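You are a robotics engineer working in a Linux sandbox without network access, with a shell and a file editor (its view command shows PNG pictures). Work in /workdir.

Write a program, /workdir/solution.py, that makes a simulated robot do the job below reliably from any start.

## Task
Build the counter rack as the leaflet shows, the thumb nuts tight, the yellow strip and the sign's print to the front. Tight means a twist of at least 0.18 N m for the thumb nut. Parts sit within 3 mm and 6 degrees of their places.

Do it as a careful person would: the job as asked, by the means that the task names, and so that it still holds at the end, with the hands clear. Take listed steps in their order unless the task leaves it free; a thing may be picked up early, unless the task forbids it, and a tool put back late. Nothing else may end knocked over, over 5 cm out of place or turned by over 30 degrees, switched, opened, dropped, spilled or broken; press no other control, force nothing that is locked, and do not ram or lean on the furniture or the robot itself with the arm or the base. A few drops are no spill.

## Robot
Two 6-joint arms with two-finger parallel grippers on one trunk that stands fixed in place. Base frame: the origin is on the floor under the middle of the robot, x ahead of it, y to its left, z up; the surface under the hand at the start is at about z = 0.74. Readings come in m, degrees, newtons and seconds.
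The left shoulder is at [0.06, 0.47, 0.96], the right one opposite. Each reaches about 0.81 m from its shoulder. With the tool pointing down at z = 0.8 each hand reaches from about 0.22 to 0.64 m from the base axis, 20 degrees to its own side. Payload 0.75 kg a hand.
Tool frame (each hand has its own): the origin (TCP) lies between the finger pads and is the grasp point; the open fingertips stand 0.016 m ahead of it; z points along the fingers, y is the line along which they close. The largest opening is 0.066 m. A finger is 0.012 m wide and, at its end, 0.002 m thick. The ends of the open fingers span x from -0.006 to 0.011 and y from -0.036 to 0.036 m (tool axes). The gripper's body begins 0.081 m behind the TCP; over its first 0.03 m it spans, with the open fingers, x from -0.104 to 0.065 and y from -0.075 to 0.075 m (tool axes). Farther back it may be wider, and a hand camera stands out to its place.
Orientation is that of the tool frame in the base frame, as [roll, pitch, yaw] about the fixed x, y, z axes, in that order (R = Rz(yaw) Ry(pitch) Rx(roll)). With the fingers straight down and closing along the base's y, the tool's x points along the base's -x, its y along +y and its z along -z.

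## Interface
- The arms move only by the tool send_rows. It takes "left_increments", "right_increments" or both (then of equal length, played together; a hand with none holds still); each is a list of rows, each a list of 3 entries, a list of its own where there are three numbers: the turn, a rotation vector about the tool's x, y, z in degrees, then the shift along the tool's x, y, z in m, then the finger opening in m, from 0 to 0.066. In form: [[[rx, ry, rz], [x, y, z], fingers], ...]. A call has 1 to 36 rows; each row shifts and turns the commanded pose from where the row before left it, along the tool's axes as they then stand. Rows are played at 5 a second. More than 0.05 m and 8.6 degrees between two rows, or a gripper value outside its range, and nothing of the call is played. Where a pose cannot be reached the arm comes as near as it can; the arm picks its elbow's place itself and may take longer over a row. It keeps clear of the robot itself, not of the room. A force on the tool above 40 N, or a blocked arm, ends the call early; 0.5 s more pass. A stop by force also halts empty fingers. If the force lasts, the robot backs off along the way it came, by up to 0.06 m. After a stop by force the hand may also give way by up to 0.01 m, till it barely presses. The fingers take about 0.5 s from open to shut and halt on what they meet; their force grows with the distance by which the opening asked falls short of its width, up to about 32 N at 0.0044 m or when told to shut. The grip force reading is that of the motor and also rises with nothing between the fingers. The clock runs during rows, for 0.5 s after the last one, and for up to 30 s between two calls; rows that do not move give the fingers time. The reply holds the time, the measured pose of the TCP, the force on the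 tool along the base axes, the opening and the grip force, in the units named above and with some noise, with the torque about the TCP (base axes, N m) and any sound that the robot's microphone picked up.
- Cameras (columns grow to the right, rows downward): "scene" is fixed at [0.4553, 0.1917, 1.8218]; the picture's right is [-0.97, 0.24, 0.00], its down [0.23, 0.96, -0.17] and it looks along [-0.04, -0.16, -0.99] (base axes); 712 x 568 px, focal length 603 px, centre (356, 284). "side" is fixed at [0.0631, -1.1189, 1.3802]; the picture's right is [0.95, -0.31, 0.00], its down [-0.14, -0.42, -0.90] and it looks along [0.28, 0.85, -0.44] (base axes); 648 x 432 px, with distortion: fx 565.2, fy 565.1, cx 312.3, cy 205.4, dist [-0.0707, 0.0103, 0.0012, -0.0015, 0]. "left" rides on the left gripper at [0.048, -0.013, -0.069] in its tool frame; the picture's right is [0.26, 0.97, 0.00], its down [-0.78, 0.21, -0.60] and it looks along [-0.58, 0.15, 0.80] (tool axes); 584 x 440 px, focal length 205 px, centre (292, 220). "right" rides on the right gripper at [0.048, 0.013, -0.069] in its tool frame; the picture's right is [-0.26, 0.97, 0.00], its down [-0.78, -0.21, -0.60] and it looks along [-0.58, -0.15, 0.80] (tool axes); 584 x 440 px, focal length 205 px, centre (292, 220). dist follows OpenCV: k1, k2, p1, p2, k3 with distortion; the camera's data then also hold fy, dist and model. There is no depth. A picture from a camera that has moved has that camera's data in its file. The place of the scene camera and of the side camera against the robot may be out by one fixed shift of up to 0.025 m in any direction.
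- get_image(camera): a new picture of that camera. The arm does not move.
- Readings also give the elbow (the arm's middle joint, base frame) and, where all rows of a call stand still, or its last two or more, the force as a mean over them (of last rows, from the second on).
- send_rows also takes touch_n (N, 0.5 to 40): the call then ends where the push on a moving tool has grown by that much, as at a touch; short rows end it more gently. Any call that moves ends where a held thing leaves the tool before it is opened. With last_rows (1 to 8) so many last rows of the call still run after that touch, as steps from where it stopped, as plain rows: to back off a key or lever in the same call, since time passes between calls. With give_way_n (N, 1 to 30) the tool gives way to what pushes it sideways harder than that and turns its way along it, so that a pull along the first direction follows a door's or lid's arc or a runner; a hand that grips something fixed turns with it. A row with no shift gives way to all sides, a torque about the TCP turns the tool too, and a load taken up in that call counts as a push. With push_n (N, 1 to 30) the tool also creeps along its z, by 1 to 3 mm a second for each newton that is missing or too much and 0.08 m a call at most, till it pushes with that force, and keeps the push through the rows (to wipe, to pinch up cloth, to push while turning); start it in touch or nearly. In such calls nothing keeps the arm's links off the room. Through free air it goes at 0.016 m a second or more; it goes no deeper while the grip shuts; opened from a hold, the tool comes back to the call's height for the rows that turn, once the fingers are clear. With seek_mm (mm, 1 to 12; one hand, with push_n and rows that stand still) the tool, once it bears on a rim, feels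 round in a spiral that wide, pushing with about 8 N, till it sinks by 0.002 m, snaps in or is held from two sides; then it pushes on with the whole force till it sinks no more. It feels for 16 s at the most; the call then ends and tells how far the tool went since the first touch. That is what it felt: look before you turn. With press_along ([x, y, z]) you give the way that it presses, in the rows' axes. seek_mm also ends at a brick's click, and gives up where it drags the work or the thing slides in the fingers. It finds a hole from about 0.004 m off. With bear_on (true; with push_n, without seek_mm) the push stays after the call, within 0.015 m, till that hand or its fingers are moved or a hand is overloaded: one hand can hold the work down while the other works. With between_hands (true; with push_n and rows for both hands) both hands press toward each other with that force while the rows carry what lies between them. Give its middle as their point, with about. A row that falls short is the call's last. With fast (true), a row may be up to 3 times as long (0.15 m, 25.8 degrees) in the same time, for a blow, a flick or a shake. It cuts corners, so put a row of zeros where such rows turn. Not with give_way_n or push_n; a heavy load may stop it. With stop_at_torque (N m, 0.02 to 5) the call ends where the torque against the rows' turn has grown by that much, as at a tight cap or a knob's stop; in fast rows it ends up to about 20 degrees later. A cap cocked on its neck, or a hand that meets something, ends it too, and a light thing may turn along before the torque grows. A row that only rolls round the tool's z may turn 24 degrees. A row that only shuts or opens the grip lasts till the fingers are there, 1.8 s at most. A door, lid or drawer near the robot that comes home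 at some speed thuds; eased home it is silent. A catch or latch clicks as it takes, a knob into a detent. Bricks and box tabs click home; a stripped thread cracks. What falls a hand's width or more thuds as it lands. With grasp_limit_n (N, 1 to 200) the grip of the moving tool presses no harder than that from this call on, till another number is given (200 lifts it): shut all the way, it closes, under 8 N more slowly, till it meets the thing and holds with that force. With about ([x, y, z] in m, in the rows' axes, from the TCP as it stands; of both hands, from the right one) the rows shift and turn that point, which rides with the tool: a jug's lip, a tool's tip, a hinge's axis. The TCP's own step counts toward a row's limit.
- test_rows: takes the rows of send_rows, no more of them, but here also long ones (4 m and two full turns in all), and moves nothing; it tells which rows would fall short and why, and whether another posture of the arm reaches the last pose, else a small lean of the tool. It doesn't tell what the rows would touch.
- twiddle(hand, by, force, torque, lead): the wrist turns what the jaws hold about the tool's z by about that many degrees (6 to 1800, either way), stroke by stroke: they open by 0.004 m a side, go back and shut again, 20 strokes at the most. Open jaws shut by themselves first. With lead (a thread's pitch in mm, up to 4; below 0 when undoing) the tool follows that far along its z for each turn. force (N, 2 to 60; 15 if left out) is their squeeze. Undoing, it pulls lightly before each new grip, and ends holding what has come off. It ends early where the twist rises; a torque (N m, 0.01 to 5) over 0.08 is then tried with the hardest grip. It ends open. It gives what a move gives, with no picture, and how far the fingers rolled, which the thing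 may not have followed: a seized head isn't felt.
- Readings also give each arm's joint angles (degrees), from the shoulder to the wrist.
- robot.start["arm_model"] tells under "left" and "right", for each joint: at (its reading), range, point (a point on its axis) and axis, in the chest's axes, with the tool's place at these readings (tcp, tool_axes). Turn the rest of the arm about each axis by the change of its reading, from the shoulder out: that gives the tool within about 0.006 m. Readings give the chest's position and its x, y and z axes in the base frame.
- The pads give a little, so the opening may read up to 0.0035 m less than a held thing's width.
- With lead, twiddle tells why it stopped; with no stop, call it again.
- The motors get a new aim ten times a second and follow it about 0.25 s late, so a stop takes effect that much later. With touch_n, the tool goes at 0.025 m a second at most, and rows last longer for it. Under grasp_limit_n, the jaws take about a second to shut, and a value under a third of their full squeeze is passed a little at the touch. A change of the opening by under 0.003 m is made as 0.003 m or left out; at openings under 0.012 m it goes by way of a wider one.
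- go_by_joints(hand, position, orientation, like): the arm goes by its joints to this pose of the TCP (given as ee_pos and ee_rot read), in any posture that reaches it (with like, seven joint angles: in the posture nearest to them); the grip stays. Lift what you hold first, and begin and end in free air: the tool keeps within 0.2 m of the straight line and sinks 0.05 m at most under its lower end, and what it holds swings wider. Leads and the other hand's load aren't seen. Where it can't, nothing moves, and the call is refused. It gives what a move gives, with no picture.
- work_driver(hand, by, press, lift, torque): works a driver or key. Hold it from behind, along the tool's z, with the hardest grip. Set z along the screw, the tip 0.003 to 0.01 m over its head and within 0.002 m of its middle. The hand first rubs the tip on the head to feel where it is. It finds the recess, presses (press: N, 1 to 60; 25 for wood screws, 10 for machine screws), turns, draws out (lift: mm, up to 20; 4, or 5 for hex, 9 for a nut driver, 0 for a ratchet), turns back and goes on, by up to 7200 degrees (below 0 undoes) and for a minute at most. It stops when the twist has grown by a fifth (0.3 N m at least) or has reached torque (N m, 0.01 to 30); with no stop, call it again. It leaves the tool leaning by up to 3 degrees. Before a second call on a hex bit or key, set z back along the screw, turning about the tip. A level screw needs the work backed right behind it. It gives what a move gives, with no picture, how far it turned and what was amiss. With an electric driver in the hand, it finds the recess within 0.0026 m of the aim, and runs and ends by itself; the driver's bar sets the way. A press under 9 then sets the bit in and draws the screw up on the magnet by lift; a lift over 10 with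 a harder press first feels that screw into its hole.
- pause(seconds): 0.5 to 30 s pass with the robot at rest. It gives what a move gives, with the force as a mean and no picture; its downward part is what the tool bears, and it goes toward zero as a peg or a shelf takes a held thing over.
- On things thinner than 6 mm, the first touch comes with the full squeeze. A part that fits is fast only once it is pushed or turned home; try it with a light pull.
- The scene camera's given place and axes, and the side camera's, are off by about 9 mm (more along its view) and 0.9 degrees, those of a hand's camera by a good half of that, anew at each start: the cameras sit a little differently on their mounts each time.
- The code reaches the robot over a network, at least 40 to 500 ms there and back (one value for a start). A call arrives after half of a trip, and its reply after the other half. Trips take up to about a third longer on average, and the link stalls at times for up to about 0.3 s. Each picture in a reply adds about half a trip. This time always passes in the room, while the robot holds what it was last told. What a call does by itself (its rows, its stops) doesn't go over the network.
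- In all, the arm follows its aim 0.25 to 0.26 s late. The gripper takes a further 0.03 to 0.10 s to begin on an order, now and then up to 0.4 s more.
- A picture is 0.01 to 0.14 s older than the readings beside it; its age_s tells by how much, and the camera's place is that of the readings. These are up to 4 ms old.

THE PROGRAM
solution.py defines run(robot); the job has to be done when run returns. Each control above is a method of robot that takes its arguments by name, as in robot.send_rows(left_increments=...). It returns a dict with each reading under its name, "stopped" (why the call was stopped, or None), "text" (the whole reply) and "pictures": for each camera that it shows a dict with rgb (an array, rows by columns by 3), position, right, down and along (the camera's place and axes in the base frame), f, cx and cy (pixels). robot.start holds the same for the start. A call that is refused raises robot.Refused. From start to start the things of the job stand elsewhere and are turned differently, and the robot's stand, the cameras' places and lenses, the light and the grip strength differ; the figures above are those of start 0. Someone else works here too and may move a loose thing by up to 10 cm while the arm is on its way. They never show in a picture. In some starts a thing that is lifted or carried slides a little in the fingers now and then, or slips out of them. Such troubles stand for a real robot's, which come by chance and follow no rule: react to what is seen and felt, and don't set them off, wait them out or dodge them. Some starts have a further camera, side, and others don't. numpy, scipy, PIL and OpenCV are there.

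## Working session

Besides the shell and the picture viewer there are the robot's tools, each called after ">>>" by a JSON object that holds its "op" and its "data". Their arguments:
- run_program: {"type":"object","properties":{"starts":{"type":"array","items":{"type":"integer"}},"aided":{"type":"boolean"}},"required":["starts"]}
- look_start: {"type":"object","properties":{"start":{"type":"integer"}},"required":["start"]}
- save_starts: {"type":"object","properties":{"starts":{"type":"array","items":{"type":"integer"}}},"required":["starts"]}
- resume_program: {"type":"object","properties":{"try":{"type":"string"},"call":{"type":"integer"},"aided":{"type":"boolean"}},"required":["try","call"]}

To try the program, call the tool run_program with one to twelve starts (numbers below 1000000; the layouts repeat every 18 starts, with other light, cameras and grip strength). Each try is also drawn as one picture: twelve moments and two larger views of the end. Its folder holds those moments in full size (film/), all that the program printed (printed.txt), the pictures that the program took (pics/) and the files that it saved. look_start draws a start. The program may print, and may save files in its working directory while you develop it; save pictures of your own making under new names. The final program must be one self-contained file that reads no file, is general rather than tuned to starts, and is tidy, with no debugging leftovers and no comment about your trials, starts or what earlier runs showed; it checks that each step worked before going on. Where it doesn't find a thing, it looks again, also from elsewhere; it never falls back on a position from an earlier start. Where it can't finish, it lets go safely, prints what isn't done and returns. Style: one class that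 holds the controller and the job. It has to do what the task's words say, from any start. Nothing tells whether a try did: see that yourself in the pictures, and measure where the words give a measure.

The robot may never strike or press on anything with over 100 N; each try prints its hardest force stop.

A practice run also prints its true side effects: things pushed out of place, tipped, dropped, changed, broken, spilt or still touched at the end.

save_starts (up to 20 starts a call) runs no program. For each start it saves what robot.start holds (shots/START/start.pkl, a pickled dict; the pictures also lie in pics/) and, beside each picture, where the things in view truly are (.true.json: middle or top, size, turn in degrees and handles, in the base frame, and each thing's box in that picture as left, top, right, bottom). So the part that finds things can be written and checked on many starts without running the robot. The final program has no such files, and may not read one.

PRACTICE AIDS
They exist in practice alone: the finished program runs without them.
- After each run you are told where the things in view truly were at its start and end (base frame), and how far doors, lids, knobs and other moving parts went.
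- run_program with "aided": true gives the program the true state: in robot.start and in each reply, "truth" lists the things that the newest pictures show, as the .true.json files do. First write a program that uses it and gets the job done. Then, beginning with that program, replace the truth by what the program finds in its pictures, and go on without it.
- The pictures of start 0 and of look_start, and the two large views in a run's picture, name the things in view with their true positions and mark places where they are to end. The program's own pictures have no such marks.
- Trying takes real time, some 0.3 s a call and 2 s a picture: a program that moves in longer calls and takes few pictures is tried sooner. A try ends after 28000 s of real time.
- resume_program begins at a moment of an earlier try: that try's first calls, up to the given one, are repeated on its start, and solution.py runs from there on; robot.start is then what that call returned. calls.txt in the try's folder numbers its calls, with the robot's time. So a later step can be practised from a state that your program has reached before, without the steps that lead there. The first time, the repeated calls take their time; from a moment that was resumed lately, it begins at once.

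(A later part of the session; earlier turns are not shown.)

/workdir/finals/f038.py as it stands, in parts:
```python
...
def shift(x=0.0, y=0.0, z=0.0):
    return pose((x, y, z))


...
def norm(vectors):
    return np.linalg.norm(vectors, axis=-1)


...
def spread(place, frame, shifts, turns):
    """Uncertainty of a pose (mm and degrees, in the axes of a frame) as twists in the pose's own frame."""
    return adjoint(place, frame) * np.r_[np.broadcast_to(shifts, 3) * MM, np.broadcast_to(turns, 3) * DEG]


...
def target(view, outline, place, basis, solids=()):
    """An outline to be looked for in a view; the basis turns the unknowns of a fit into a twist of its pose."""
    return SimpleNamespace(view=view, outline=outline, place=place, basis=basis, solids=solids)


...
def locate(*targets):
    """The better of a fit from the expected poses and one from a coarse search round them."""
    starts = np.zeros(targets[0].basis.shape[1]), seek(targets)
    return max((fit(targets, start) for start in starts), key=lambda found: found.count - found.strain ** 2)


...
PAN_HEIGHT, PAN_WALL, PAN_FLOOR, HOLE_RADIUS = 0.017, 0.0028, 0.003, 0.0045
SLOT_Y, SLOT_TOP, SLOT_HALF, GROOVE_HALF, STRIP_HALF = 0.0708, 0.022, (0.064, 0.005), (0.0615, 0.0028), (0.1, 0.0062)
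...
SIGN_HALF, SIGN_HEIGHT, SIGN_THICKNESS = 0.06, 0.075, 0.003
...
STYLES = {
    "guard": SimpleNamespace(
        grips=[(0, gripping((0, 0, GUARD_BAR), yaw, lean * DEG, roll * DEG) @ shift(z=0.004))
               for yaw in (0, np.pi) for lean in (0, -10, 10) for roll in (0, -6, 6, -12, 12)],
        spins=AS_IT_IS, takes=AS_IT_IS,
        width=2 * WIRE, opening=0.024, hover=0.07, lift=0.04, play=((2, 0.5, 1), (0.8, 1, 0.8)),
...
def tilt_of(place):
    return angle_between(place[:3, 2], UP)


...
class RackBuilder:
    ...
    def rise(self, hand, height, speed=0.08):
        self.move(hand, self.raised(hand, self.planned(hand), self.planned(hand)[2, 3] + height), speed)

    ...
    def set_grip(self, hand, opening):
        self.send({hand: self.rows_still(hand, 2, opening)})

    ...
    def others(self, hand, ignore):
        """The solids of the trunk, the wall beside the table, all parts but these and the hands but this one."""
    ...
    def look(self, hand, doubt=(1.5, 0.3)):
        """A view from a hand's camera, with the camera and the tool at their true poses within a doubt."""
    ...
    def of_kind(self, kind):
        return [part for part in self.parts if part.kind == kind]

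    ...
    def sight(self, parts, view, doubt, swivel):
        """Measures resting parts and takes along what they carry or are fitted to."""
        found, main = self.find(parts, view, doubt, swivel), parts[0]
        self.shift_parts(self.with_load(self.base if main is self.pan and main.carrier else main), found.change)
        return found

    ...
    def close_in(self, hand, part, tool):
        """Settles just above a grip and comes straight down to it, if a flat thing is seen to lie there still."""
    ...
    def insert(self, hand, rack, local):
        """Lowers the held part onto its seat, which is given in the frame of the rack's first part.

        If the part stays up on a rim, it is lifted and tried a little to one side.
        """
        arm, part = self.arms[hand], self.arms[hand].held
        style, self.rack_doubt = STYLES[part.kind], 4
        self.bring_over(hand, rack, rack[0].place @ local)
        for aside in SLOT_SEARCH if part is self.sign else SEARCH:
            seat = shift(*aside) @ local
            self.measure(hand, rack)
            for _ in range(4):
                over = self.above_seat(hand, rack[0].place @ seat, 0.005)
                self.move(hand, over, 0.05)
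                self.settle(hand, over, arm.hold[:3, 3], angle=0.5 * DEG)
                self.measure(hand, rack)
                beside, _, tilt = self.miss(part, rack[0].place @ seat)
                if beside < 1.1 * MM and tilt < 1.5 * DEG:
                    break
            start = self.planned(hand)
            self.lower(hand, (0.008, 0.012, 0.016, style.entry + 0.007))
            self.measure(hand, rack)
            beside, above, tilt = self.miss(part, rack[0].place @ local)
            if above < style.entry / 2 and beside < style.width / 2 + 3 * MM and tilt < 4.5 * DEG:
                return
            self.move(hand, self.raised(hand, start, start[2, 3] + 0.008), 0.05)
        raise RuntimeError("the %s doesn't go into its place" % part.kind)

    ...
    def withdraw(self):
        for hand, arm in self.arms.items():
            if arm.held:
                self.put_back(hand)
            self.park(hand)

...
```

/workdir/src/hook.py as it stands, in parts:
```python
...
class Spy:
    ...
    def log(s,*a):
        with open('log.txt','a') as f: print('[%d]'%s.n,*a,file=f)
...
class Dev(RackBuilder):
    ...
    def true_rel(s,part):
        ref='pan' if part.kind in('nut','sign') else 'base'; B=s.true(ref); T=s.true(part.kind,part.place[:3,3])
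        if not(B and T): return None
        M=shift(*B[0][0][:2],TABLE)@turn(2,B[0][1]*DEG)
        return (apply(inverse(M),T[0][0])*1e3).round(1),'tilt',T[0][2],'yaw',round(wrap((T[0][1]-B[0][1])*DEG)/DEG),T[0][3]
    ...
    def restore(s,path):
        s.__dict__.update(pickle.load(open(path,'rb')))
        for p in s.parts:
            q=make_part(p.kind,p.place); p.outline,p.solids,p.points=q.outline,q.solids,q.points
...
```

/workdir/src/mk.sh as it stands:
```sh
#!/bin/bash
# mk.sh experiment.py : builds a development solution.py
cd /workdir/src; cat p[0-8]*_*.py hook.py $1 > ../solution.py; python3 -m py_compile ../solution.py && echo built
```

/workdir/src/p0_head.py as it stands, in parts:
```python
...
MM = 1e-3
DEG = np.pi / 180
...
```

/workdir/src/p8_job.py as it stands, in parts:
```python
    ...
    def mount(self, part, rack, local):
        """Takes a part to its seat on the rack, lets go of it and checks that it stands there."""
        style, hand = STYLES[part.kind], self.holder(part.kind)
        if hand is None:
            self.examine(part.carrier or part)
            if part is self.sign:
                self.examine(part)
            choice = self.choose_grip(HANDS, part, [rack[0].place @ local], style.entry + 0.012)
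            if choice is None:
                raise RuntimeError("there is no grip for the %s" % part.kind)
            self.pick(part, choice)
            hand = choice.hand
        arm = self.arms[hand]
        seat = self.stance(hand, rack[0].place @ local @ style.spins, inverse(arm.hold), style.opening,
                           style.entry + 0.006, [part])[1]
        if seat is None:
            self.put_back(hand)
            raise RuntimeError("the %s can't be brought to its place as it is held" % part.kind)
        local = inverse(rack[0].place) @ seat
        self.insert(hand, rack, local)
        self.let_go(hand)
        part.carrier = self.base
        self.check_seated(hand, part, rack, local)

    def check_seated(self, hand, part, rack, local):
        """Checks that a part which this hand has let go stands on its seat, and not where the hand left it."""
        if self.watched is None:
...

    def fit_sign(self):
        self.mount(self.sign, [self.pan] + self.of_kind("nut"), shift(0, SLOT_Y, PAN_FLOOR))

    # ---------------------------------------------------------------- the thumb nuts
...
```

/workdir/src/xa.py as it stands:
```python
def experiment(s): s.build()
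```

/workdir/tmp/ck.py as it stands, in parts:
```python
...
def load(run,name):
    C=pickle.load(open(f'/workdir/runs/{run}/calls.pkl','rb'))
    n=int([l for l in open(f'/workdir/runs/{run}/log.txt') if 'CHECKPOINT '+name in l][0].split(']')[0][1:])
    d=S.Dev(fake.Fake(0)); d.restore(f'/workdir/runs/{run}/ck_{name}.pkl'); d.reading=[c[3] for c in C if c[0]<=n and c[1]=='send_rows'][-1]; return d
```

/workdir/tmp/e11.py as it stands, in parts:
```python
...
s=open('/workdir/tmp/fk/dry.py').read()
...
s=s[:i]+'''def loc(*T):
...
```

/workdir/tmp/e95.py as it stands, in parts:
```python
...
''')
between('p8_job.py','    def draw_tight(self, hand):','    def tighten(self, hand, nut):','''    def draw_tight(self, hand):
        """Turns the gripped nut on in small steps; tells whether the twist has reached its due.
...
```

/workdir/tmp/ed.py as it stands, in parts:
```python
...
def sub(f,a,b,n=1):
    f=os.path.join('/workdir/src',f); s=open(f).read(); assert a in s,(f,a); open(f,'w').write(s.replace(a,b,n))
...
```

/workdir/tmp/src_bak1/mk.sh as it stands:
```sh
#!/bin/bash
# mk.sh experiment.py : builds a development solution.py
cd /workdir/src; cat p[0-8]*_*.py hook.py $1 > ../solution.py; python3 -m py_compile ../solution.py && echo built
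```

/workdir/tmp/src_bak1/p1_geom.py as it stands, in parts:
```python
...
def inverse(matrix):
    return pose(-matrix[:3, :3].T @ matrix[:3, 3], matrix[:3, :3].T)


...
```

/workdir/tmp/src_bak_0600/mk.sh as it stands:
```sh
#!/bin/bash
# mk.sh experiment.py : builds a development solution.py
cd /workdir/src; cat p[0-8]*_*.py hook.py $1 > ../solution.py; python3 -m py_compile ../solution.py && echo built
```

>>> {"op": "resume_program", "data": {"try": "037_start77", "call": 646, "aided": true}}

```text
start 77: the program ran to its end; ended at 1760 s after 123 calls; force stops 0; side effects: none; picture: runs/039_start77/film.png
truly, at the start (base frame, m): rack base middle [0.419, 0.039, 0.759], turned -113.0 degrees; top pan middle [0.402, 0.333, 0.751], turned -85.0 degrees; rack post middle [0.533, -0.171, 0.819], turned -90.0 degrees; rack post middle [0.533, -0.227, 0.819], turned -90.0 degrees; rack post middle [0.533, -0.283, 0.819], turned -90.0 degrees; rack post middle [0.533, -0.339, 0.819], turned -90.0 degrees; wire guard middle [0.553, 0.311, 0.779], turned -93.0 degrees; price sign middle [0.606, 0.308, 0.787], turned -93.0 degrees; thumb nut middle [0.463, -0.157, 0.765], turned -139.0 degrees; thumb nut middle [0.456, -0.222, 0.765], turned 175.0 degrees; thumb nut middle [0.448, -0.283, 0.765], turned 90.0 degrees; thumb nut middle [0.46, -0.366, 0.765], turned 54.0 degrees; post board middle [0.488, -0.255, 0.752], turned -90.0 degrees
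truly, at the end (base frame, m): rack base middle [0.401, 0.018, 0.759], turned -94.0 degrees; top pan middle [0.4, 0.017, 0.892], turned -94.0 degrees; rack post middle [0.455, 0.11, 0.825], turned -10.0 degrees; rack post middle [0.36, 0.116, 0.825], turned -16.0 degrees; rack post middle [0.441, -0.079, 0.825], turned -174.0 degrees; rack post middle [0.345, -0.073, 0.825], turned -62.0 degrees; wire guard middle [0.333, 0.023, 0.785], turned -94.0 degrees; price sign middle [0.47, 0.013, 0.921], turned -94.0 degrees; thumb nut middle [0.455, 0.11, 0.899], turned -93.0 degrees; thumb nut middle [0.36, 0.116, 0.899], turned 23.0 degrees; thumb nut middle [0.345, -0.073, 0.899], turned 140.0 degrees; thumb nut middle [0.441, -0.079, 0.899], turned 42.0 degrees; post board middle [0.488, -0.255, 0.752], turned -90.0 degrees; counter rack leaflet middle [0.798, 0.03, 0.873], turned -90.0 degrees; sign board middle [0.58, 0.309, 0.757], turned -93.0 degrees
real 252 cpu 12 calls 123
```

```bash
cd /workdir; cp finals/f038.py solution.py; grep -v "settle" runs/039_start77/log.txt | sed 's/array//' | cut -c1-150
```

```text
[1]   fit ['left'] sign 105 0.91 strain 1.8 [ 0.4  0.2 -0.1  4.8  0.1  0.3] sd [0.6 0.5 0.5]
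[1] M start middle [ 0.5 -3.  37.3] (([  0.3,  67.2, 181. ]), 'tilt', 5)
[7]   T shut 0 0.005 0.0057 (([  0.1,  70.2, 181. ]), 'tilt', 0)
[9]   T open 0.0338 (([  0. ,  71.2, 181. ]), 'tilt', 0)
[11]   fit ['left'] sign 103 0.94 strain 0.8 [0.8 0.5 0.1 0.3 0.1 0. ] sd [1.4 0.5 0.5]
[11] M 0 middle [ 0.8  0.3 37.6] (([  0. ,  71.2, 181. ]), 'tilt', 0)
[16]   T shut 3 0 0.0019 (([  1. ,  71.2, 181. ]), 'tilt', 1)
[18]   T open 0.0338 (([  0.2,  68.2, 181. ]), 'tilt', 4)
[20]   fit ['left'] sign 95 0.83 strain 1.9 [ 1.7 -0.4  0.1  4.6  0.  -0.3] sd [0.5 0.4 0.5]
[20] M 1 middle [ 1.7 -3.4 37.5] (([  0.2,  68.2, 181. ]), 'tilt', 4)
[26]   T shut 0 0.005 0.0057 (([  0.1,  70.2, 181. ]), 'tilt', 0)
[28]   T open 0.0338 (([  0.1,  70.2, 181. ]), 'tilt', 0)
[30]   fit ['left'] sign 105 0.92 strain 0.7 [-0.7  0.3  0.1  0.3 -0.   0.2] sd [1.5 0.5 0.5]
[30] M 2 middle [-0.7  0.1 37.6] (([  0.1,  70.2, 181. ]), 'tilt', 0)
[35]   T shut -3 0 0.0019 (([ -0.8,  69.1, 182. ]), 'tilt', 1)
[37]   T open 0.0338 (([ -0.9,  70.1, 181. ]), 'tilt', 0)
[39]   fit ['left'] sign 102 0.91 strain 1.4 [-2.5 -0.1  0.1  0.3  0.1  0.2] sd [1.7 0.5 0.5]
[39] M 3 middle [-2.4 -0.3 37.6] (([ -0.9,  70.1, 181. ]), 'tilt', 0)
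[44]   T shut 0 0.005 0.0057 (([ -0.9,  70.1, 181. ]), 'tilt', 0)
[46]   T open 0.0338 (([ -0.9,  70.1, 181. ]), 'tilt', 0)
[48]   fit ['left'] sign 109 0.94 strain 1.7 [-2.2 -0.7  0.1  0.7  0.   0.4] sd [1.4 0.5 0.5]
[48] M 4 middle [-2.2 -1.2 37.6] (([ -0.9,  70.1, 181. ]), 'tilt', 0)
[54]   T shut -3 0 0.0019 (([  0.2,  69.2, 182. ]), 'tilt', 2)
[56]   T open 0.0338 (([ -1. ,  72.1, 181. ]), 'tilt', 3)
[58]   fit ['left'] sign 61 0.8 strain 1.2 [-1.  -0.1  0.  -2.9  0.  -0.2] sd [1.9 0.5 0.5]
[58] M 5 middle [-1.   1.8 37.5] (([ -1. ,  72.1, 181. ]), 'tilt', 3)
[64]   T shut 0 0 0.0019 (([ -0.9,  70.1, 182. ]), 'tilt', 0)
[66]   T open 0.0338 (([ -0.9,  70.1, 181. ]), 'tilt', 0)
[68]   fit ['left'] sign 99 0.88 strain 0.9 [ 1.5  0.4  0.1  0.3 -0.  -0. ] sd [1.4 0.4 0.5]
[68] M 6 middle [ 1.5  0.1 37.6] (([ -0.9,  70.1, 181. ]), 'tilt', 0)
[72]   T shut 3 0 0.0019 (([ -0. ,  72.2, 181. ]), 'tilt', 2)
[74]   T open 0.0338 (([  0.2,  68.2, 181. ]), 'tilt', 4)
[76]   fit ['left'] sign 97 0.84 strain 1.8 [ 1.3 -0.4  0.1  4.5  0.  -0.2] sd [0.6 0.5 0.5]
[76] M 7 middle [ 1.4 -3.3 37.5] (([  0.2,  68.2, 181. ]), 'tilt', 4)
[82]   T shut 0 0.004 0.0038 (([  0.1,  70.2, 181. ]), 'tilt', 0)
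[84]   T open 0.0338 (([  0.1,  70.2, 181. ]), 'tilt', 0)
[86]   fit ['left'] sign 105 0.94 strain 1.1 [-0.6 -0.1  0.1  0.3  0.   0.5] sd [1.3 0.5 0.5]
[86] M 8 middle [-0.6 -0.3 37.6] (([  0.1,  70.2, 181. ]), 'tilt', 0)
[91]   T shut -3 0 0.0019 (([  0.2,  69.2, 182. ]), 'tilt', 1)
[93]   T open 0.0338 (([ -1. ,  72.1, 181. ]), 'tilt', 4)
[95]   fit ['left'] sign 66 0.9 strain 1.6 [-1.6  0.7  0.  -2.9  0.  -0.1] sd [1.7 0.5 0.5]
[95] M 9 middle [-1.6  2.5 37.5] (([ -1. ,  72.1, 181. ]), 'tilt', 4)
[100]   T shut 0 0.006 0.0057 (([ -0.9,  70.1, 181. ]), 'tilt', 0)
[102]   T open 0.0338 (([ -0.9,  70.1, 181. ]), 'tilt', 0)
[104]   fit ['left'] sign 107 0.92 strain 0.9 [-1.6  0.1  0.1  0.4  0.   0.1] sd [1.5 0.5 0.5]
[104] M 10 middle [-1.6 -0.1 37.6] (([ -0.9,  70.1, 181. ]), 'tilt', 0)
[109]   T shut 0 0 0.0019 (([ -0.8,  69.1, 182. ]), 'tilt', 1)
[111]   T open 0.0338 (([ -1. ,  72.1, 181. ]), 'tilt', 4)
[113]   fit ['left'] sign 63 0.85 strain 1.6 [-1.2  0.5  0.  -3.9  0.  -0.2] sd [1.7 0.5 0.5]
[113] M 11 middle [-1.2  3.  37.4] (([ -1. ,  72.1, 181. ]), 'tilt', 4)
[119]   T shut 0 0 0.0019 (([ -0.8,  69.1, 181. ]), 'tilt', 1)
[121]   T open 0.0338 (([ -0.9,  70.1, 181. ]), 'tilt', 0)
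[123]   fit ['left'] sign 101 0.9 strain 1.6 [-1.5 -0.8  0.1  0.6  0.   0.4] sd [1.4 0.6 0.5]
[123] M 12 middle [-1.4 -1.3 37.6] (([ -0.9,  70.1, 181. ]), 'tilt', 0)
```

```bash
cd /workdir/tmp; cat > e40.py <<'E'
exec(open('ed.py').read())
f='p8_job.py'
sub(f,'''        """Takes a part to its seat on the rack, lets go of it and checks that it stands there."""''',
      '''        """Takes a part to its seat on the rack, lets go and checks that it stands there; tells with which hand."""''')
sub(f,'''        self.check_seated(hand, part, rack, local)

''','''        self.check_seated(hand, part, rack, local)
        return hand

''')
sub(f,'''    def fit_sign(self):
        self.mount(self.sign, [self.pan] + self.of_kind("nut"), shift(0, SLOT_Y, PAN_FLOOR))
''','''    def stands_upright(self, view):
        """Whether the sign is seen to stand upright in its slot, in a view along its top edge."""
        seat = self.sign.place
        found = locate(target(view, self.sign.outline, seat, spread(seat, seat, (2, 0.7, 0.5), (3, 0.5, 0.5)),
                              self.others(view.hand, [self.sign])))
        return found.share > 0.5 and self.miss_of(found.place, seat) < 1.8 * DEG

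    def fit_sign(self):
        """Stands the sign in its slot. If it tips as it is let go, nearly shut fingers nudge it upright."""
        rack = [self.pan] + self.of_kind("nut")
        hand = self.mount(self.sign, rack, shift(0, SLOT_Y, PAN_FLOOR))
        for _ in range(3):
            view = self.look(hand)
            self.sight(rack, view, 3, 1)
            if self.stands_upright(view):
                break
            self.close_in(hand, self.sign, self.sign.place @ inverse(self.arms[hand].hold))
            self.set_grip(hand, SIGN_THICKNESS + 2 * MM)
            self.set_grip(hand, STYLES["sign"].opening)
            self.rise(hand, 0.05)
'''.replace("self.miss_of(found.place, seat)","tilt_of(inverse(seat) @ found.place)"))
E
cat ed.py; python3 e40.py; cd ..; grep -n "def fit_sign" -B8 -A16 src/p8_job.py
for d in runs/02[6-9]_* runs/03[0-8]_*; do grep -v "^real\|^The rack is built\|^Traceback\|^  \|^$" $d/printed.txt 2>/dev/null | cut -c1-110 | sed "s|^|${d#runs/} |"; done | head -120
```

```text
import os
def sub(f,a,b,n=1):
    f=os.path.join('/workdir/src',f); s=open(f).read(); assert a in s,(f,a); open(f,'w').write(s.replace(a,b,n))
def between(f,a,b,new):
    f=os.path.join('/workdir/src',f); s=open(f).read(); i=s.index(a); j=s.index(b,i) if b else len(s); open(f,'w').write(s[:i]+new+s[j:])
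147-
148-    def stands_upright(self, view):
149-        """Whether the sign is seen to stand upright in its slot, in a view along its top edge."""
150-        seat = self.sign.place
151-        found = locate(target(view, self.sign.outline, seat, spread(seat, seat, (2, 0.7, 0.5), (3, 0.5, 0.5)),
152-                              self.others(view.hand, [self.sign])))
153-        return found.share > 0.5 and tilt_of(inverse(seat) @ found.place) < 1.8 * DEG
154-
155:    def fit_sign(self):
156-        """Stands the sign in its slot. If it tips as it is let go, nearly shut fingers nudge it upright."""
157-        rack = [self.pan] + self.of_kind("nut")
158-        hand = self.mount(self.sign, rack, shift(0, SLOT_Y, PAN_FLOOR))
159-        for _ in range(3):
160-            view = self.look(hand)
161-            self.sight(rack, view, 3, 1)
162-            if self.stands_upright(view):
163-                break
164-            self.close_in(hand, self.sign, self.sign.place @ inverse(self.arms[hand].hold))
165-            self.set_grip(hand, SIGN_THICKNESS + 2 * MM)
166-            self.set_grip(hand, STYLES["sign"].opening)
167-            self.rise(hand, 0.05)
168-
169-    # ---------------------------------------------------------------- the thumb nuts
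170-
171-    def stud_seat(self, hand, hole):
026_start14 nut 1: the fingers don't hold the nut
026_start14 nut 2: the fingers don't hold the nut
026_start14 nut 2: there is no grip for a nut
026_start14 nut 2: the nut isn't where it was
026_start14 nut 2: there is no grip for a nut
026_start14 nut 2: the nut isn't where it was
026_start14 Not done: nut 2, nut 3, nut 4, the sign
028_start14 nut 3: the fingers don't hold the nut
029_start19 finding the parts: the base isn't found
029_start19 finding the parts: the base isn't found
029_start19 finding the parts: the base isn't found
029_start19 finding the parts: the base isn't found
029_start19 finding the parts: the base isn't found
029_start19 Not done: finding the parts, sorting the nuts, the base, the guard, post 1, post 2, post 3, post 4, the top pa
029_start20 the base: stopped in row 4 (left hand): the force on the tool passed its limit at 40 N (the readings are from 
029_start20 the guard: the fingers don't hold the guard
029_start20 the guard: the fingers don't hold the guard
029_start20 the guard: the fingers don't hold the guard
029_start20 the guard: the fingers don't hold the guard
029_start20 the guard: the guard isn't where it was
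029_start20 Not done: the guard, post 1, post 2, post 3, post 4, the top pan, nut 1, nut 2, nut 3, nut 4, the sign
029_start21 the guard: stopped in row 5 (left hand): the held thing left the tool; the commanded pose is now the measured 
029_start21 the sign: the sign doesn't go into its place
029_start21 the sign: the sign can't be brought to its place as it is held
029_start21 the sign: the sign can't be brought to its place as it is held
029_start21 the sign: the sign can't be brought to its place as it is held
029_start21 the sign: the sign can't be brought to its place as it is held
029_start21 Not done: the sign
029_start23 the sign: the sign doesn't go into its place
029_start26 finding the parts: the base isn't found
029_start26 finding the parts: the base isn't found
029_start26 finding the parts: the base isn't found
029_start26 finding the parts: the base isn't found
029_start26 finding the parts: the base isn't found
029_start26 Not done: finding the parts, sorting the nuts, the base, the guard, post 1, post 2, post 3, post 4, the top pa
029_start27 finding the parts: the base isn't found
029_start27 finding the parts: the base isn't found
029_start27 finding the parts: the base isn't found
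029_start27 finding the parts: the base isn't found
029_start27 finding the parts: the base isn't found
029_start27 Not done: finding the parts, sorting the nuts, the base, the guard, post 1, post 2, post 3, post 4, the top pa
029_start29 the guard: the guard isn't seen in its place
029_start29 the guard: the guard isn't where it was
029_start29 the guard: the guard isn't where it was
029_start29 the guard: the guard isn't where it was
029_start29 the guard: the guard isn't where it was
029_start29 Not done: the guard, post 1, post 2, post 3, post 4, the top pan, nut 1, nut 2, nut 3, nut 4, the sign
029_start30 nut 4: the nut doesn't slip onto the stud
029_start31 the base: the base isn't where it was
029_start31 nut 2: the nut doesn't slip onto the stud
029_start31 nut 4: the nut doesn't slip onto the stud
029_start31 the sign: the sign doesn't go into its place
029_start33 the base: stopped in row 3 (left hand): the force on the tool passed its limit at 40 N (the readings are from 
029_start33 post 1: the post can't be brought to its place as it is held
029_start33 post 1: the post doesn't go into its place
029_start33 post 1: the post doesn't go into its place
029_start35 the guard: the guard isn't seen in its place
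029_start35 the guard: the guard isn't where it was
029_start35 the guard: the guard isn't where it was
029_start35 the guard: the guard isn't where it was
029_start35 the guard: the guard isn't where it was
029_start35 Not done: the guard, post 1, post 2, post 3, post 4, the top pan, nut 1, nut 2, nut 3, nut 4, the sign
029_start36 finding the parts: the pan isn't found
029_start36 finding the parts: the pan isn't found
029_start36 finding the parts: the pan isn't found
029_start36 finding the parts: the pan isn't found
029_start36 finding the parts: the pan isn't found
029_start36 Not done: finding the parts, sorting the nuts, the base, the guard, post 1, post 2, post 3, post 4, the top pa
033_start20 sorting the nuts: a nut isn't where it was
033_start20 post 1: the post doesn't go into its place
033_start20 post 1: the post doesn't go into its place
033_start20 post 1: the post doesn't go into its place
033_start20 the top pan: the rack isn't where it was
033_start20 the top pan: stopped in row 21 (left hand): the force on the tool passed its limit at 40 N (the readings are f
033_start20 mpt(*step), self.steps()))
033_start20 KeyboardInterrupt
033_start26 sorting the nuts: a nut isn't where it was
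033_start26 the base: stopped in row 5 (right hand): the force on the tool passed its limit at 40 N (the readings are from
033_start26 the guard: the rack isn't where it was
033_start26 the guard: the rack isn't where it was
033_start26 the guard: the rack isn't where it was
033_start26 the sign: the sign doesn't stand straight in its place
033_start26 mpt(*step), self.steps()))
033_start26 KeyboardInterrupt
033_start27 nut 3: the right arm fell short on its way
033_start27 nut 4: the nut isn't where it was
033_start29 the top pan: there is no grip for the pan
033_start29 the top pan: the rack isn't where it was
033_start29 the top pan: stopped in row 7 (left hand): the held thing left the tool; the commanded pose is now the measure
033_start29 the top pan: the pan isn't found
033_start29 the top pan: the pan isn't found
033_start29 Not done: the top pan, nut 1, nut 2, nut 3, nut 4, the sign
033_start35 the top pan: stopped in row 6 (left hand): the held thing left the tool; the commanded pose is now the measure
033_start35 the top pan: the pan isn't found
033_start35 the top pan: the pan isn't found
033_start35 the top pan: the pan isn't found
033_start35 the top pan: the pan isn't found
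033_start35 Not done: the top pan, nut 1, nut 2, nut 3, nut 4, the sign
033_start36 sorting the nuts: a nut isn't where it was
033_start36 the guard: stopped in row 7 (left hand): the held thing left the tool; the commanded pose is now the measured 
033_start36 the top pan: the rack isn't where it was
033_start36 the top pan: stopped in row 20 (left hand): the force on the tool passed its limit at 40 N (the readings are f
033_start36 the top pan: stopped in row 7 (left hand): the held thing left the tool; the commanded pose is now the measure
033_start36 the top pan: the pan isn't where it was
033_start36 mpt(*step), self.steps()))
033_start36 KeyboardInterrupt
033_start40 the guard: the guard isn't where it was
033_start40 the guard: the guard isn't where it was
033_start40 the guard: the guard isn't where it was
033_start40 the guard: the guard isn't where it was
033_start40 the guard: the guard isn't where it was
033_start40 Not done: the guard, post 1, post 2, post 3, post 4, the top pan, nut 1, nut 2, nut 3, nut 4, the sign
033_start42 the guard: the rack isn't where it was
033_start42 the guard: the rack isn't where it was
033_start42 the guard: the rack isn't where it was
033_start42 the guard: the rack isn't where it was
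033_start42 the guard: the rack isn't where it was
033_start42 Not done: the guard, post 1, post 2, post 3, post 4, the top pan, nut 1, nut 2, nut 3, nut 4, the sign
033_start43 the top pan: the rack isn't where it was
033_start46 the guard: the rack isn't where it was
```

```bash
cd /workdir; for d in runs/03[4-8]_*; do grep -v "^real\|^The rack is built\|^Traceback\|^  \|^$" $d/printed.txt 2>/dev/null | cut -c1-100 | sed "s|^|${d#runs/} |"; done | sed 's/_start/ /' | head -120; cat > src/xe.py <<'E'
def experiment(s):
    import glob
    here=s.robot.start['left_ee_pos']
    for d in ('034_start42','036_start71','034_start40','037_start79','037_start72','034_start39'):
        C=pickle.load(open('/workdir/runs/%s/calls.pkl'%d,'rb'))
        if any('left_ee_pos' in c[3] and norm(np.array(c[3]['left_ee_pos'])-here)<0.0004 for c in C[-6:]): break
    s.log(d); s.restore('/workdir/runs/%s/ck_thesign.pkl'%d)
    s.mount=lambda *a:'left'
    up=s.stands_upright
    def judged(view):
        r=up(view); s.log('UPRIGHT',r,s.true_rel(s.sign)); return r
    s.stands_upright=judged
    s.fit_sign(); s.withdraw()
E
bash src/mk.sh xe.py; grep -n "CHECKPOINT thesign" runs/034_start42/log.txt runs/036_start71/log.txt runs/034_start40/log.txt
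```

```text
034 20 the base: stopped in row 5 (left hand): the force on the tool passed its limit at 40 N (the readings
034 20 the top pan: the pan can't be brought to its place as it is held
034 20 the top pan: the pan can't be brought to its place as it is held
034 20 the top pan: the pan can't be brought to its place as it is held
034 20 the top pan: the pan can't be brought to its place as it is held
034 20 the top pan: the pan can't be brought to its place as it is held
034 20 Not done: the top pan, nut 1, nut 2, nut 3, nut 4, the sign
034 26 the base: stopped in row 4 (right hand): the force on the tool passed its limit at 40 N (the reading
034 26 the base: stopped in row 5 (right hand): the force on the tool passed its limit at 40 N (the reading
034 29 sorting the nuts: the right arm fell short on its way
034 29 sorting the nuts: there is no room to put the nut down
034 29 sorting the nuts: there is no room to put the nut down
034 29 sorting the nuts: there is no room to put the nut down
034 29 sorting the nuts: there is no room to put the nut down
034 29 clearing the hands: there is no room to put the nut down
034 29 clearing the hands: there is no room to put the nut down
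034 29 clearing the hands: there is no room to put the nut down
034 29 clearing the hands: there is no room to put the nut down
034 29 clearing the hands: there is no room to put the nut down
034 29 Not done: sorting the nuts, the base, the guard, post 1, post 2, post 3, post 4, the top pan, nut 1,
034 35 nut 1: the nut isn't where it was
034 35 nut 3: the nut doesn't slip onto the stud
034 36 the top pan: there is no grip for the pan
034 36 the top pan: there is no grip for the pan
034 36 the top pan: there is no grip for the pan
034 36 the top pan: there is no grip for the pan
034 36 the top pan: there is no grip for the pan
034 36 Not done: the top pan, nut 1, nut 2, nut 3, nut 4, the sign
034 39 the top pan: stopped in row 5 (left hand): the force on the tool passed its limit at 40 N (the readi
034 41 the top pan: stopped in row 6 (left hand): the held thing left the tool; the commanded pose is now t
034 41 the top pan: stopped in row 8 (left hand): the held thing left the tool; the commanded pose is now t
034 46 the guard: the fingers don't hold the guard
034 46 the guard: the guard isn't where it was
034 46 the guard: the guard isn't where it was
034 46 the guard: the guard isn't where it was
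034 46 the guard: the guard isn't where it was
034 46 Not done: the guard, post 1, post 2, post 3, post 4, the top pan, nut 1, nut 2, nut 3, nut 4, the si
035 29 sorting the nuts: stopped in row 33 (left hand): the force on the tool passed its limit at 40 N (the
035 29 sorting the nuts: the left hand has no clear way
035 29 sorting the nuts: the left hand has no clear way
035 29 sorting the nuts: the left hand has no clear way
035 29 sorting the nuts: the left hand has no clear way
035 29 Not done: sorting the nuts, the base, the guard, post 1, post 2, post 3, post 4, the top pan, nut 1,
035 36 nut 1: the nut doesn't meet the stud
035 46 sorting the nuts: the nut isn't where it was
035 59 nut 4: the nut isn't where it was
035 66 sorting the nuts: a nut isn't where it was
035 66 sorting the nuts: a nut isn't where it was
035 66 sorting the nuts: a nut isn't where it was
035 66 sorting the nuts: a nut isn't where it was
035 66 sorting the nuts: a nut isn't where it was
035 66 Not done: sorting the nuts, the base, the guard, post 1, post 2, post 3, post 4, the top pan, nut 1,
035 71 nut 3: the nut doesn't stay on the stud
035 71 nut 3: the nut doesn't stay on the stud
035 71 nut 3: there is no grip for a nut
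035 71 nut 3: there is no grip for a nut
035 71 nut 3: there is no grip for a nut
035 71 Not done: nut 3, nut 4, the sign
036 29 nut 1: the nut doesn't slip onto the stud
036 44 sorting the nuts: a nut isn't where it was
036 47 nut 1: the nut doesn't meet the stud
036 47 nut 2: the top pan isn't where it was
036 50 nut 3: the nut doesn't stay on the stud
036 50 nut 3: there is no grip for a nut
036 50 nut 3: there is no grip for a nut
036 50 nut 3: there is no grip for a nut
036 50 nut 3: there is no grip for a nut
036 50 Not done: nut 3, nut 4, the sign
036 55 nut 2: stopped in row 3 (left hand): the held thing left the tool; the commanded pose is now the mea
036 55 nut 3: the nut doesn't stay on the stud
036 55 nut 3: there is no grip for a nut
036 55 nut 3: the nut isn't where it was
036 56 sorting the nuts: a nut isn't where it was
036 58 nut 1: the nut isn't where it was
036 60 sorting the nuts: a nut isn't where it was
036 66 the top pan: stopped in row 4 (left hand): the held thing left the tool; the commanded pose is now t
036 66 the top pan: there is no grip for the pan
036 66 the top pan: there is no grip for the pan
036 66 the top pan: there is no grip for the pan
036 66 the top pan: there is no grip for the pan
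036 66 Not done: the top pan, nut 1, nut 2, nut 3, nut 4, the sign
036 71 the base: the base isn't where it was
036 72 finding the parts: the pan isn't found
036 72 finding the parts: the pan isn't found
036 72 finding the parts: the pan isn't found
036 72 finding the parts: the pan isn't found
036 72 finding the parts: the pan isn't found
036 72 Not done: finding the parts, sorting the nuts, the base, the guard, post 1, post 2, post 3, post 4, 
037 50 the top pan: the pan doesn't go into its place
037 55 the base: stopped in row 11 (right hand): the held thing left the tool; the commanded pose is now th
037 55 nut 1: stopped in row 3 (left hand): the held thing left the tool; the commanded pose is now the mea
037 55 nut 2: a nut isn't where it was
037 55 nut 2: a nut isn't where it was
037 55 nut 2: a nut isn't where it was
037 55 nut 2: a nut isn't where it was
037 55 nut 3: the nut doesn't slip onto the stud
037 55 nut 3: the nut doesn't slip onto the stud
037 55 nut 3: the nut doesn't slip onto the stud
037 55 nut 3: the top pan isn't where it was
037 55 nut 3: the top pan isn't where it was
037 55 Not done: nut 3, nut 4, the sign
037 72 nut 1: the top pan isn't where it was
037 73 nut 3: the nut doesn't slip onto the stud
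037 78 nut 2: the nut doesn't slip onto the stud
037 78 nut 2: the nut doesn't slip onto the stud
038 201 the sign: the sign doesn't go into its place
038 202 sorting the nuts: the nut isn't where it was
038 204 the base: the base isn't where it was
038 206 sorting the nuts: a nut isn't where it was
038 206 the top pan: stopped in row 4 (left hand): the held thing left the tool; the commanded pose is now t
038 207 nut 4: the nut doesn't slip onto the stud
038 209 the guard: stopped in row 6 (left hand): the held thing left the tool; the commanded pose is now the
038 209 the guard: the guard isn't where it was
038 209 the top pan: stopped in row 8 (left hand): the held thing left the tool; the commanded pose is now t
038 211 sorting the nuts: a nut isn't where it was
built
runs/034_start42/log.txt:525:[641] CHECKPOINT thesign
runs/036_start71/log.txt:637:[783] CHECKPOINT thesign
runs/034_start40/log.txt:545:[648] CHECKPOINT thesign
```

>>> {"op": "resume_program", "data": {"try": "036_start71", "call": 783, "aided": true}}

```text
start 71: the program ran to its end; ended at 2208 s after 15 calls; force stops 0; side effects: none; picture: runs/040_start71/film.png
truly, at the start (base frame, m): rack base middle [0.488, 0.03, 0.759], turned -90.0 degrees; top pan middle [0.416, 0.344, 0.751], turned -88.0 degrees; rack post middle [0.523, -0.179, 0.819], turned -91.0 degrees; rack post middle [0.523, -0.235, 0.819], turned -91.0 degrees; rack post middle [0.522, -0.291, 0.819], turned -91.0 degrees; rack post middle [0.522, -0.347, 0.819], turned -91.0 degrees; wire guard middle [0.581, 0.381, 0.779], turned -111.0 degrees; price sign middle [0.631, 0.361, 0.787], turned -111.0 degrees; thumb nut middle [0.427, -0.185, 0.765], turned -128.0 degrees; thumb nut middle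 [0.438, -0.234, 0.765], turned 89.0 degrees; thumb nut middle [0.437, -0.29, 0.765], turned 89.0 degrees; thumb nut middle [0.437, -0.346, 0.765], turned 89.0 degrees; post board middle [0.478, -0.262, 0.752], turned -91.0 degrees; sign board middle [0.605, 0.372, 0.757], turned -111.0 degrees
truly, at the end (base frame, m): rack base middle [0.401, 0.004, 0.759], turned -90.0 degrees; top pan middle [0.401, 0.004, 0.892], turned -90.0 degrees; rack post middle [0.448, 0.098, 0.825], turned -10.0 degrees; rack post middle [0.353, 0.098, 0.825], turned -25.0 degrees; rack post middle [0.448, -0.091, 0.825], turned -130.0 degrees; rack post middle [0.354, -0.09, 0.825], turned -108.0 degrees; wire guard middle [0.332, 0.003, 0.785], turned -90.0 degrees; price sign middle [0.472, 0.004, 0.922], turned -90.0 degrees; thumb nut middle [0.355, -0.089, 0.9], turned -16.0 degrees; thumb nut middle [0.448, 0.098, 0.899], turned 13.0 degrees; thumb nut middle [0.353, 0.098, 0.899], turned -87.0 degrees; thumb nut middle [0.448, -0.091, 0.9], turned 71.0 degrees
real 34 cpu 4 calls 15
```

>>> {"op": "resume_program", "data": {"try": "034_start42", "call": 641, "aided": true}}

```text
start 42: the program ran to its end; ended at 1605 s after 12 calls; force stops 0; side effects: none; picture: runs/041_start42/film.png
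truly, at the start (base frame, m): rack base middle [0.404, 0.092, 0.759], turned -91.0 degrees; top pan middle [0.359, 0.409, 0.751], turned -79.0 degrees; rack post middle [0.472, -0.122, 0.819], turned -87.0 degrees; rack post middle [0.476, -0.177, 0.819], turned -87.0 degrees; rack post middle [0.479, -0.233, 0.819], turned -87.0 degrees; rack post middle [0.482, -0.289, 0.819], turned -87.0 degrees; wire guard middle [0.522, 0.411, 0.779], turned -87.0 degrees; price sign middle [0.575, 0.414, 0.787], turned -87.0 degrees; thumb nut middle [0.388, -0.126, 0.765], turned 93.0 degrees; thumb nut middle [0.391, -0.182, 0.765], turned 93.0 degrees; thumb nut middle [0.394, -0.238, 0.765], turned 93.0 degrees; thumb nut middle [0.417, -0.31, 0.765], turned -112.0 degrees; post board middle [0.432, -0.208, 0.752], turned -87.0 degrees; sign board middle [0.547, 0.413, 0.757], turned -87.0 degrees; counter rack leaflet middle [0.748, 0.08, 0.873], turned -90.0 degrees
truly, at the end (base frame, m): rack base middle [0.341, 0.061, 0.759], turned -94.0 degrees; top pan middle [0.34, 0.061, 0.892], turned -93.0 degrees; rack post middle [0.394, 0.153, 0.825], turned 7.0 degrees; rack post middle [0.3, 0.159, 0.825], turned -15.0 degrees; rack post middle [0.382, -0.037, 0.825], turned -104.0 degrees; rack post middle [0.287, -0.03, 0.825], turned -123.0 degrees; wire guard middle [0.273, 0.065, 0.785], turned -94.0 degrees; price sign middle [0.411, 0.058, 0.921], turned -93.0 degrees; thumb nut middle [0.287, -0.03, 0.899], turned -18.0 degrees; thumb nut middle [0.394, 0.153, 0.899], turned 160.0 degrees; thumb nut middle [0.3, 0.159, 0.899], turned 34.0 degrees; thumb nut middle [0.382, -0.037, 0.899], turned -145.0 degrees
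real 34 cpu 3 calls 12
```

```bash
cd /workdir; cp finals/f038.py solution.py; for d in runs/04[01]_*; do echo $d; cat $d/log.txt | sed 's/array//' | cut -c1-150; done
```

```text
runs/040_start71
[0] 036_start71
[1]   fit ['left'] pan+ 227 0.67 strain 1.1 [ 0.4 -1.  -2.1  0.  -0.   0.1] sd [0.3 0.2 0.4]
[1]   fit ['left'] sign 39 0.93 strain 1.3 [-0.4 -0.1  0.  -3.9  0.1 -0.1] sd [1.4 0.6 0.5]
[1] UPRIGHT False (([  0.,  72., 182.]), 'tilt', 3, 'yaw', 0, [0.884, 0.959])
[2] settle left True 0 [-0.5 -0.1  0.9] -> [-0.5 -0.1  0.9] [-0.1 -0.  -0.2]
[7]   fit ['left'] pan+ 261 0.69 strain 0.6 [ 0.3  0.2  0.4  0.1  0.2 -0.1] sd [0.3 0.1 0.4]
[7]   fit ['left'] sign 53 0.62 strain 1.3 [-0.1  0.5  0.   2.8  0.   0.2] sd [2.  0.5 0.5]
[7] UPRIGHT False (([  0.,  69., 182.]), 'tilt', 3, 'yaw', 0, [0.884, 0.959])
[8] settle left True 0 [-0.4 -0.6  0. ] -> [-0.4 -0.6  0. ] [-0.2  0.  -0.3]
[13]   fit ['left'] pan+ 244 0.69 strain 0.3 [-0.   0.  -0.1  0.1 -0.1  0.1] sd [0.3 0.1 0.4]
[13]   fit ['left'] sign 32 0.73 strain 0.5 [-0.3 -0.   0.  -0.9  0.  -0.2] sd [1.9 0.7 0.5]
[13] UPRIGHT True (([  0.,  71., 182.]), 'tilt', 0, 'yaw', 0, [0.884, 0.959])
runs/041_start42
[0] 034_start42
[1]   fit ['left'] pan+ 219 0.58 strain 1.2 [-0.6  0.2  0.2 -0.3 -0.2  0.3] sd [0.2 0.1 0.2]
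[1]   fit ['left'] sign 33 0.67 strain 1.0 [ 0.8  0.1 -0.  -2.4  0.  -0.2] sd [1.3 0.6 0.5]
[1] UPRIGHT False (([  0.2,  72.1, 181. ]), 'tilt', 5, 'yaw', 0, [0.884, 0.959])
[5] settle left True 3 [ 1.1 -0.7  0.3] -> [ 0.9 -0.6 -0.9] [-0.2 -0.1 -0.1]
[10]   fit ['left'] pan+ 240 0.68 strain 0.4 [-0.2 -0.1 -0.1  0.  -0.1  0.2] sd [0.2 0.1 0.2]
[10]   fit ['left'] sign 86 0.93 strain 0.7 [-0.  -0.3  0.   1.4 -0.  -0.1] sd [2.  0.5 0.5]
[10] UPRIGHT True (([ -0.7,  71.1, 181. ]), 'tilt', 0, 'yaw', 0, [0.884, 0.959])
```

```bash
cd /workdir/tmp; cat > e41.py <<'E'
exec(open('ed.py').read())
f='p8_job.py'
sub(f,'''        for _ in range(3):
            view = self.look(hand)
            self.sight(rack, view, 3, 1)
            if self.stands_upright(view):
                break
''','''        for _ in range(4):
            view = self.look(hand)
            self.sight(rack, view, 3, 1)
            if self.stands_upright(view):
                return
''')
sub(f,'''            self.set_grip(hand, STYLES["sign"].opening)
            self.rise(hand, 0.05)
''','''            self.set_grip(hand, STYLES["sign"].opening)
            self.rise(hand, 0.05)
        print("the sign: it stands in its slot, but may lean there")
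''')
E
python3 e41.py; cd ..; bash src/mk.sh xa.py; cd tmp/fk; timeout 100 python3 dry.py 3 2>&1 | tail -4; cd /workdir; cat src/p[0-9]*_*.py > solution.py; python3 -m py_compile solution.py && cp solution.py finals/f042.py; diff finals/f038.py solution.py; awk 'length>120' solution.py | wc -l; grep -n "truth\|pickle\|open(" solution.py | head
```

```text
built
== layout 3
The rack is built.
calls 536 t 1189 cpu 16
1958c1958
<         """Takes a part to its seat on the rack, lets go of it and checks that it stands there."""
---
>         """Takes a part to its seat on the rack, lets go and checks that it stands there; tells with which hand."""
1979a1980
>         return hand
2014a2016,2022
>     def stands_upright(self, view):
>         """Whether the sign is seen to stand upright in its slot, in a view along its top edge."""
>         seat = self.sign.place
>         found = locate(target(view, self.sign.outline, seat, spread(seat, seat, (2, 0.7, 0.5), (3, 0.5, 0.5)),
>                               self.others(view.hand, [self.sign])))
>         return found.share > 0.5 and tilt_of(inverse(seat) @ found.place) < 1.8 * DEG
> 
2016c2024,2036
<         self.mount(self.sign, [self.pan] + self.of_kind("nut"), shift(0, SLOT_Y, PAN_FLOOR))
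---
>         """Stands the sign in its slot. If it tips as it is let go, nearly shut fingers nudge it upright."""
>         rack = [self.pan] + self.of_kind("nut")
>         hand = self.mount(self.sign, rack, shift(0, SLOT_Y, PAN_FLOOR))
>         for _ in range(4):
>             view = self.look(hand)
>             self.sight(rack, view, 3, 1)
>             if self.stands_upright(view):
>                 return
>             self.close_in(hand, self.sign, self.sign.place @ inverse(self.arms[hand].hold))
>             self.set_grip(hand, SIGN_THICKNESS + 2 * MM)
>             self.set_grip(hand, STYLES["sign"].opening)
>             self.rise(hand, 0.05)
>         print("the sign: it stands in its slot, but may lean there")
0
```

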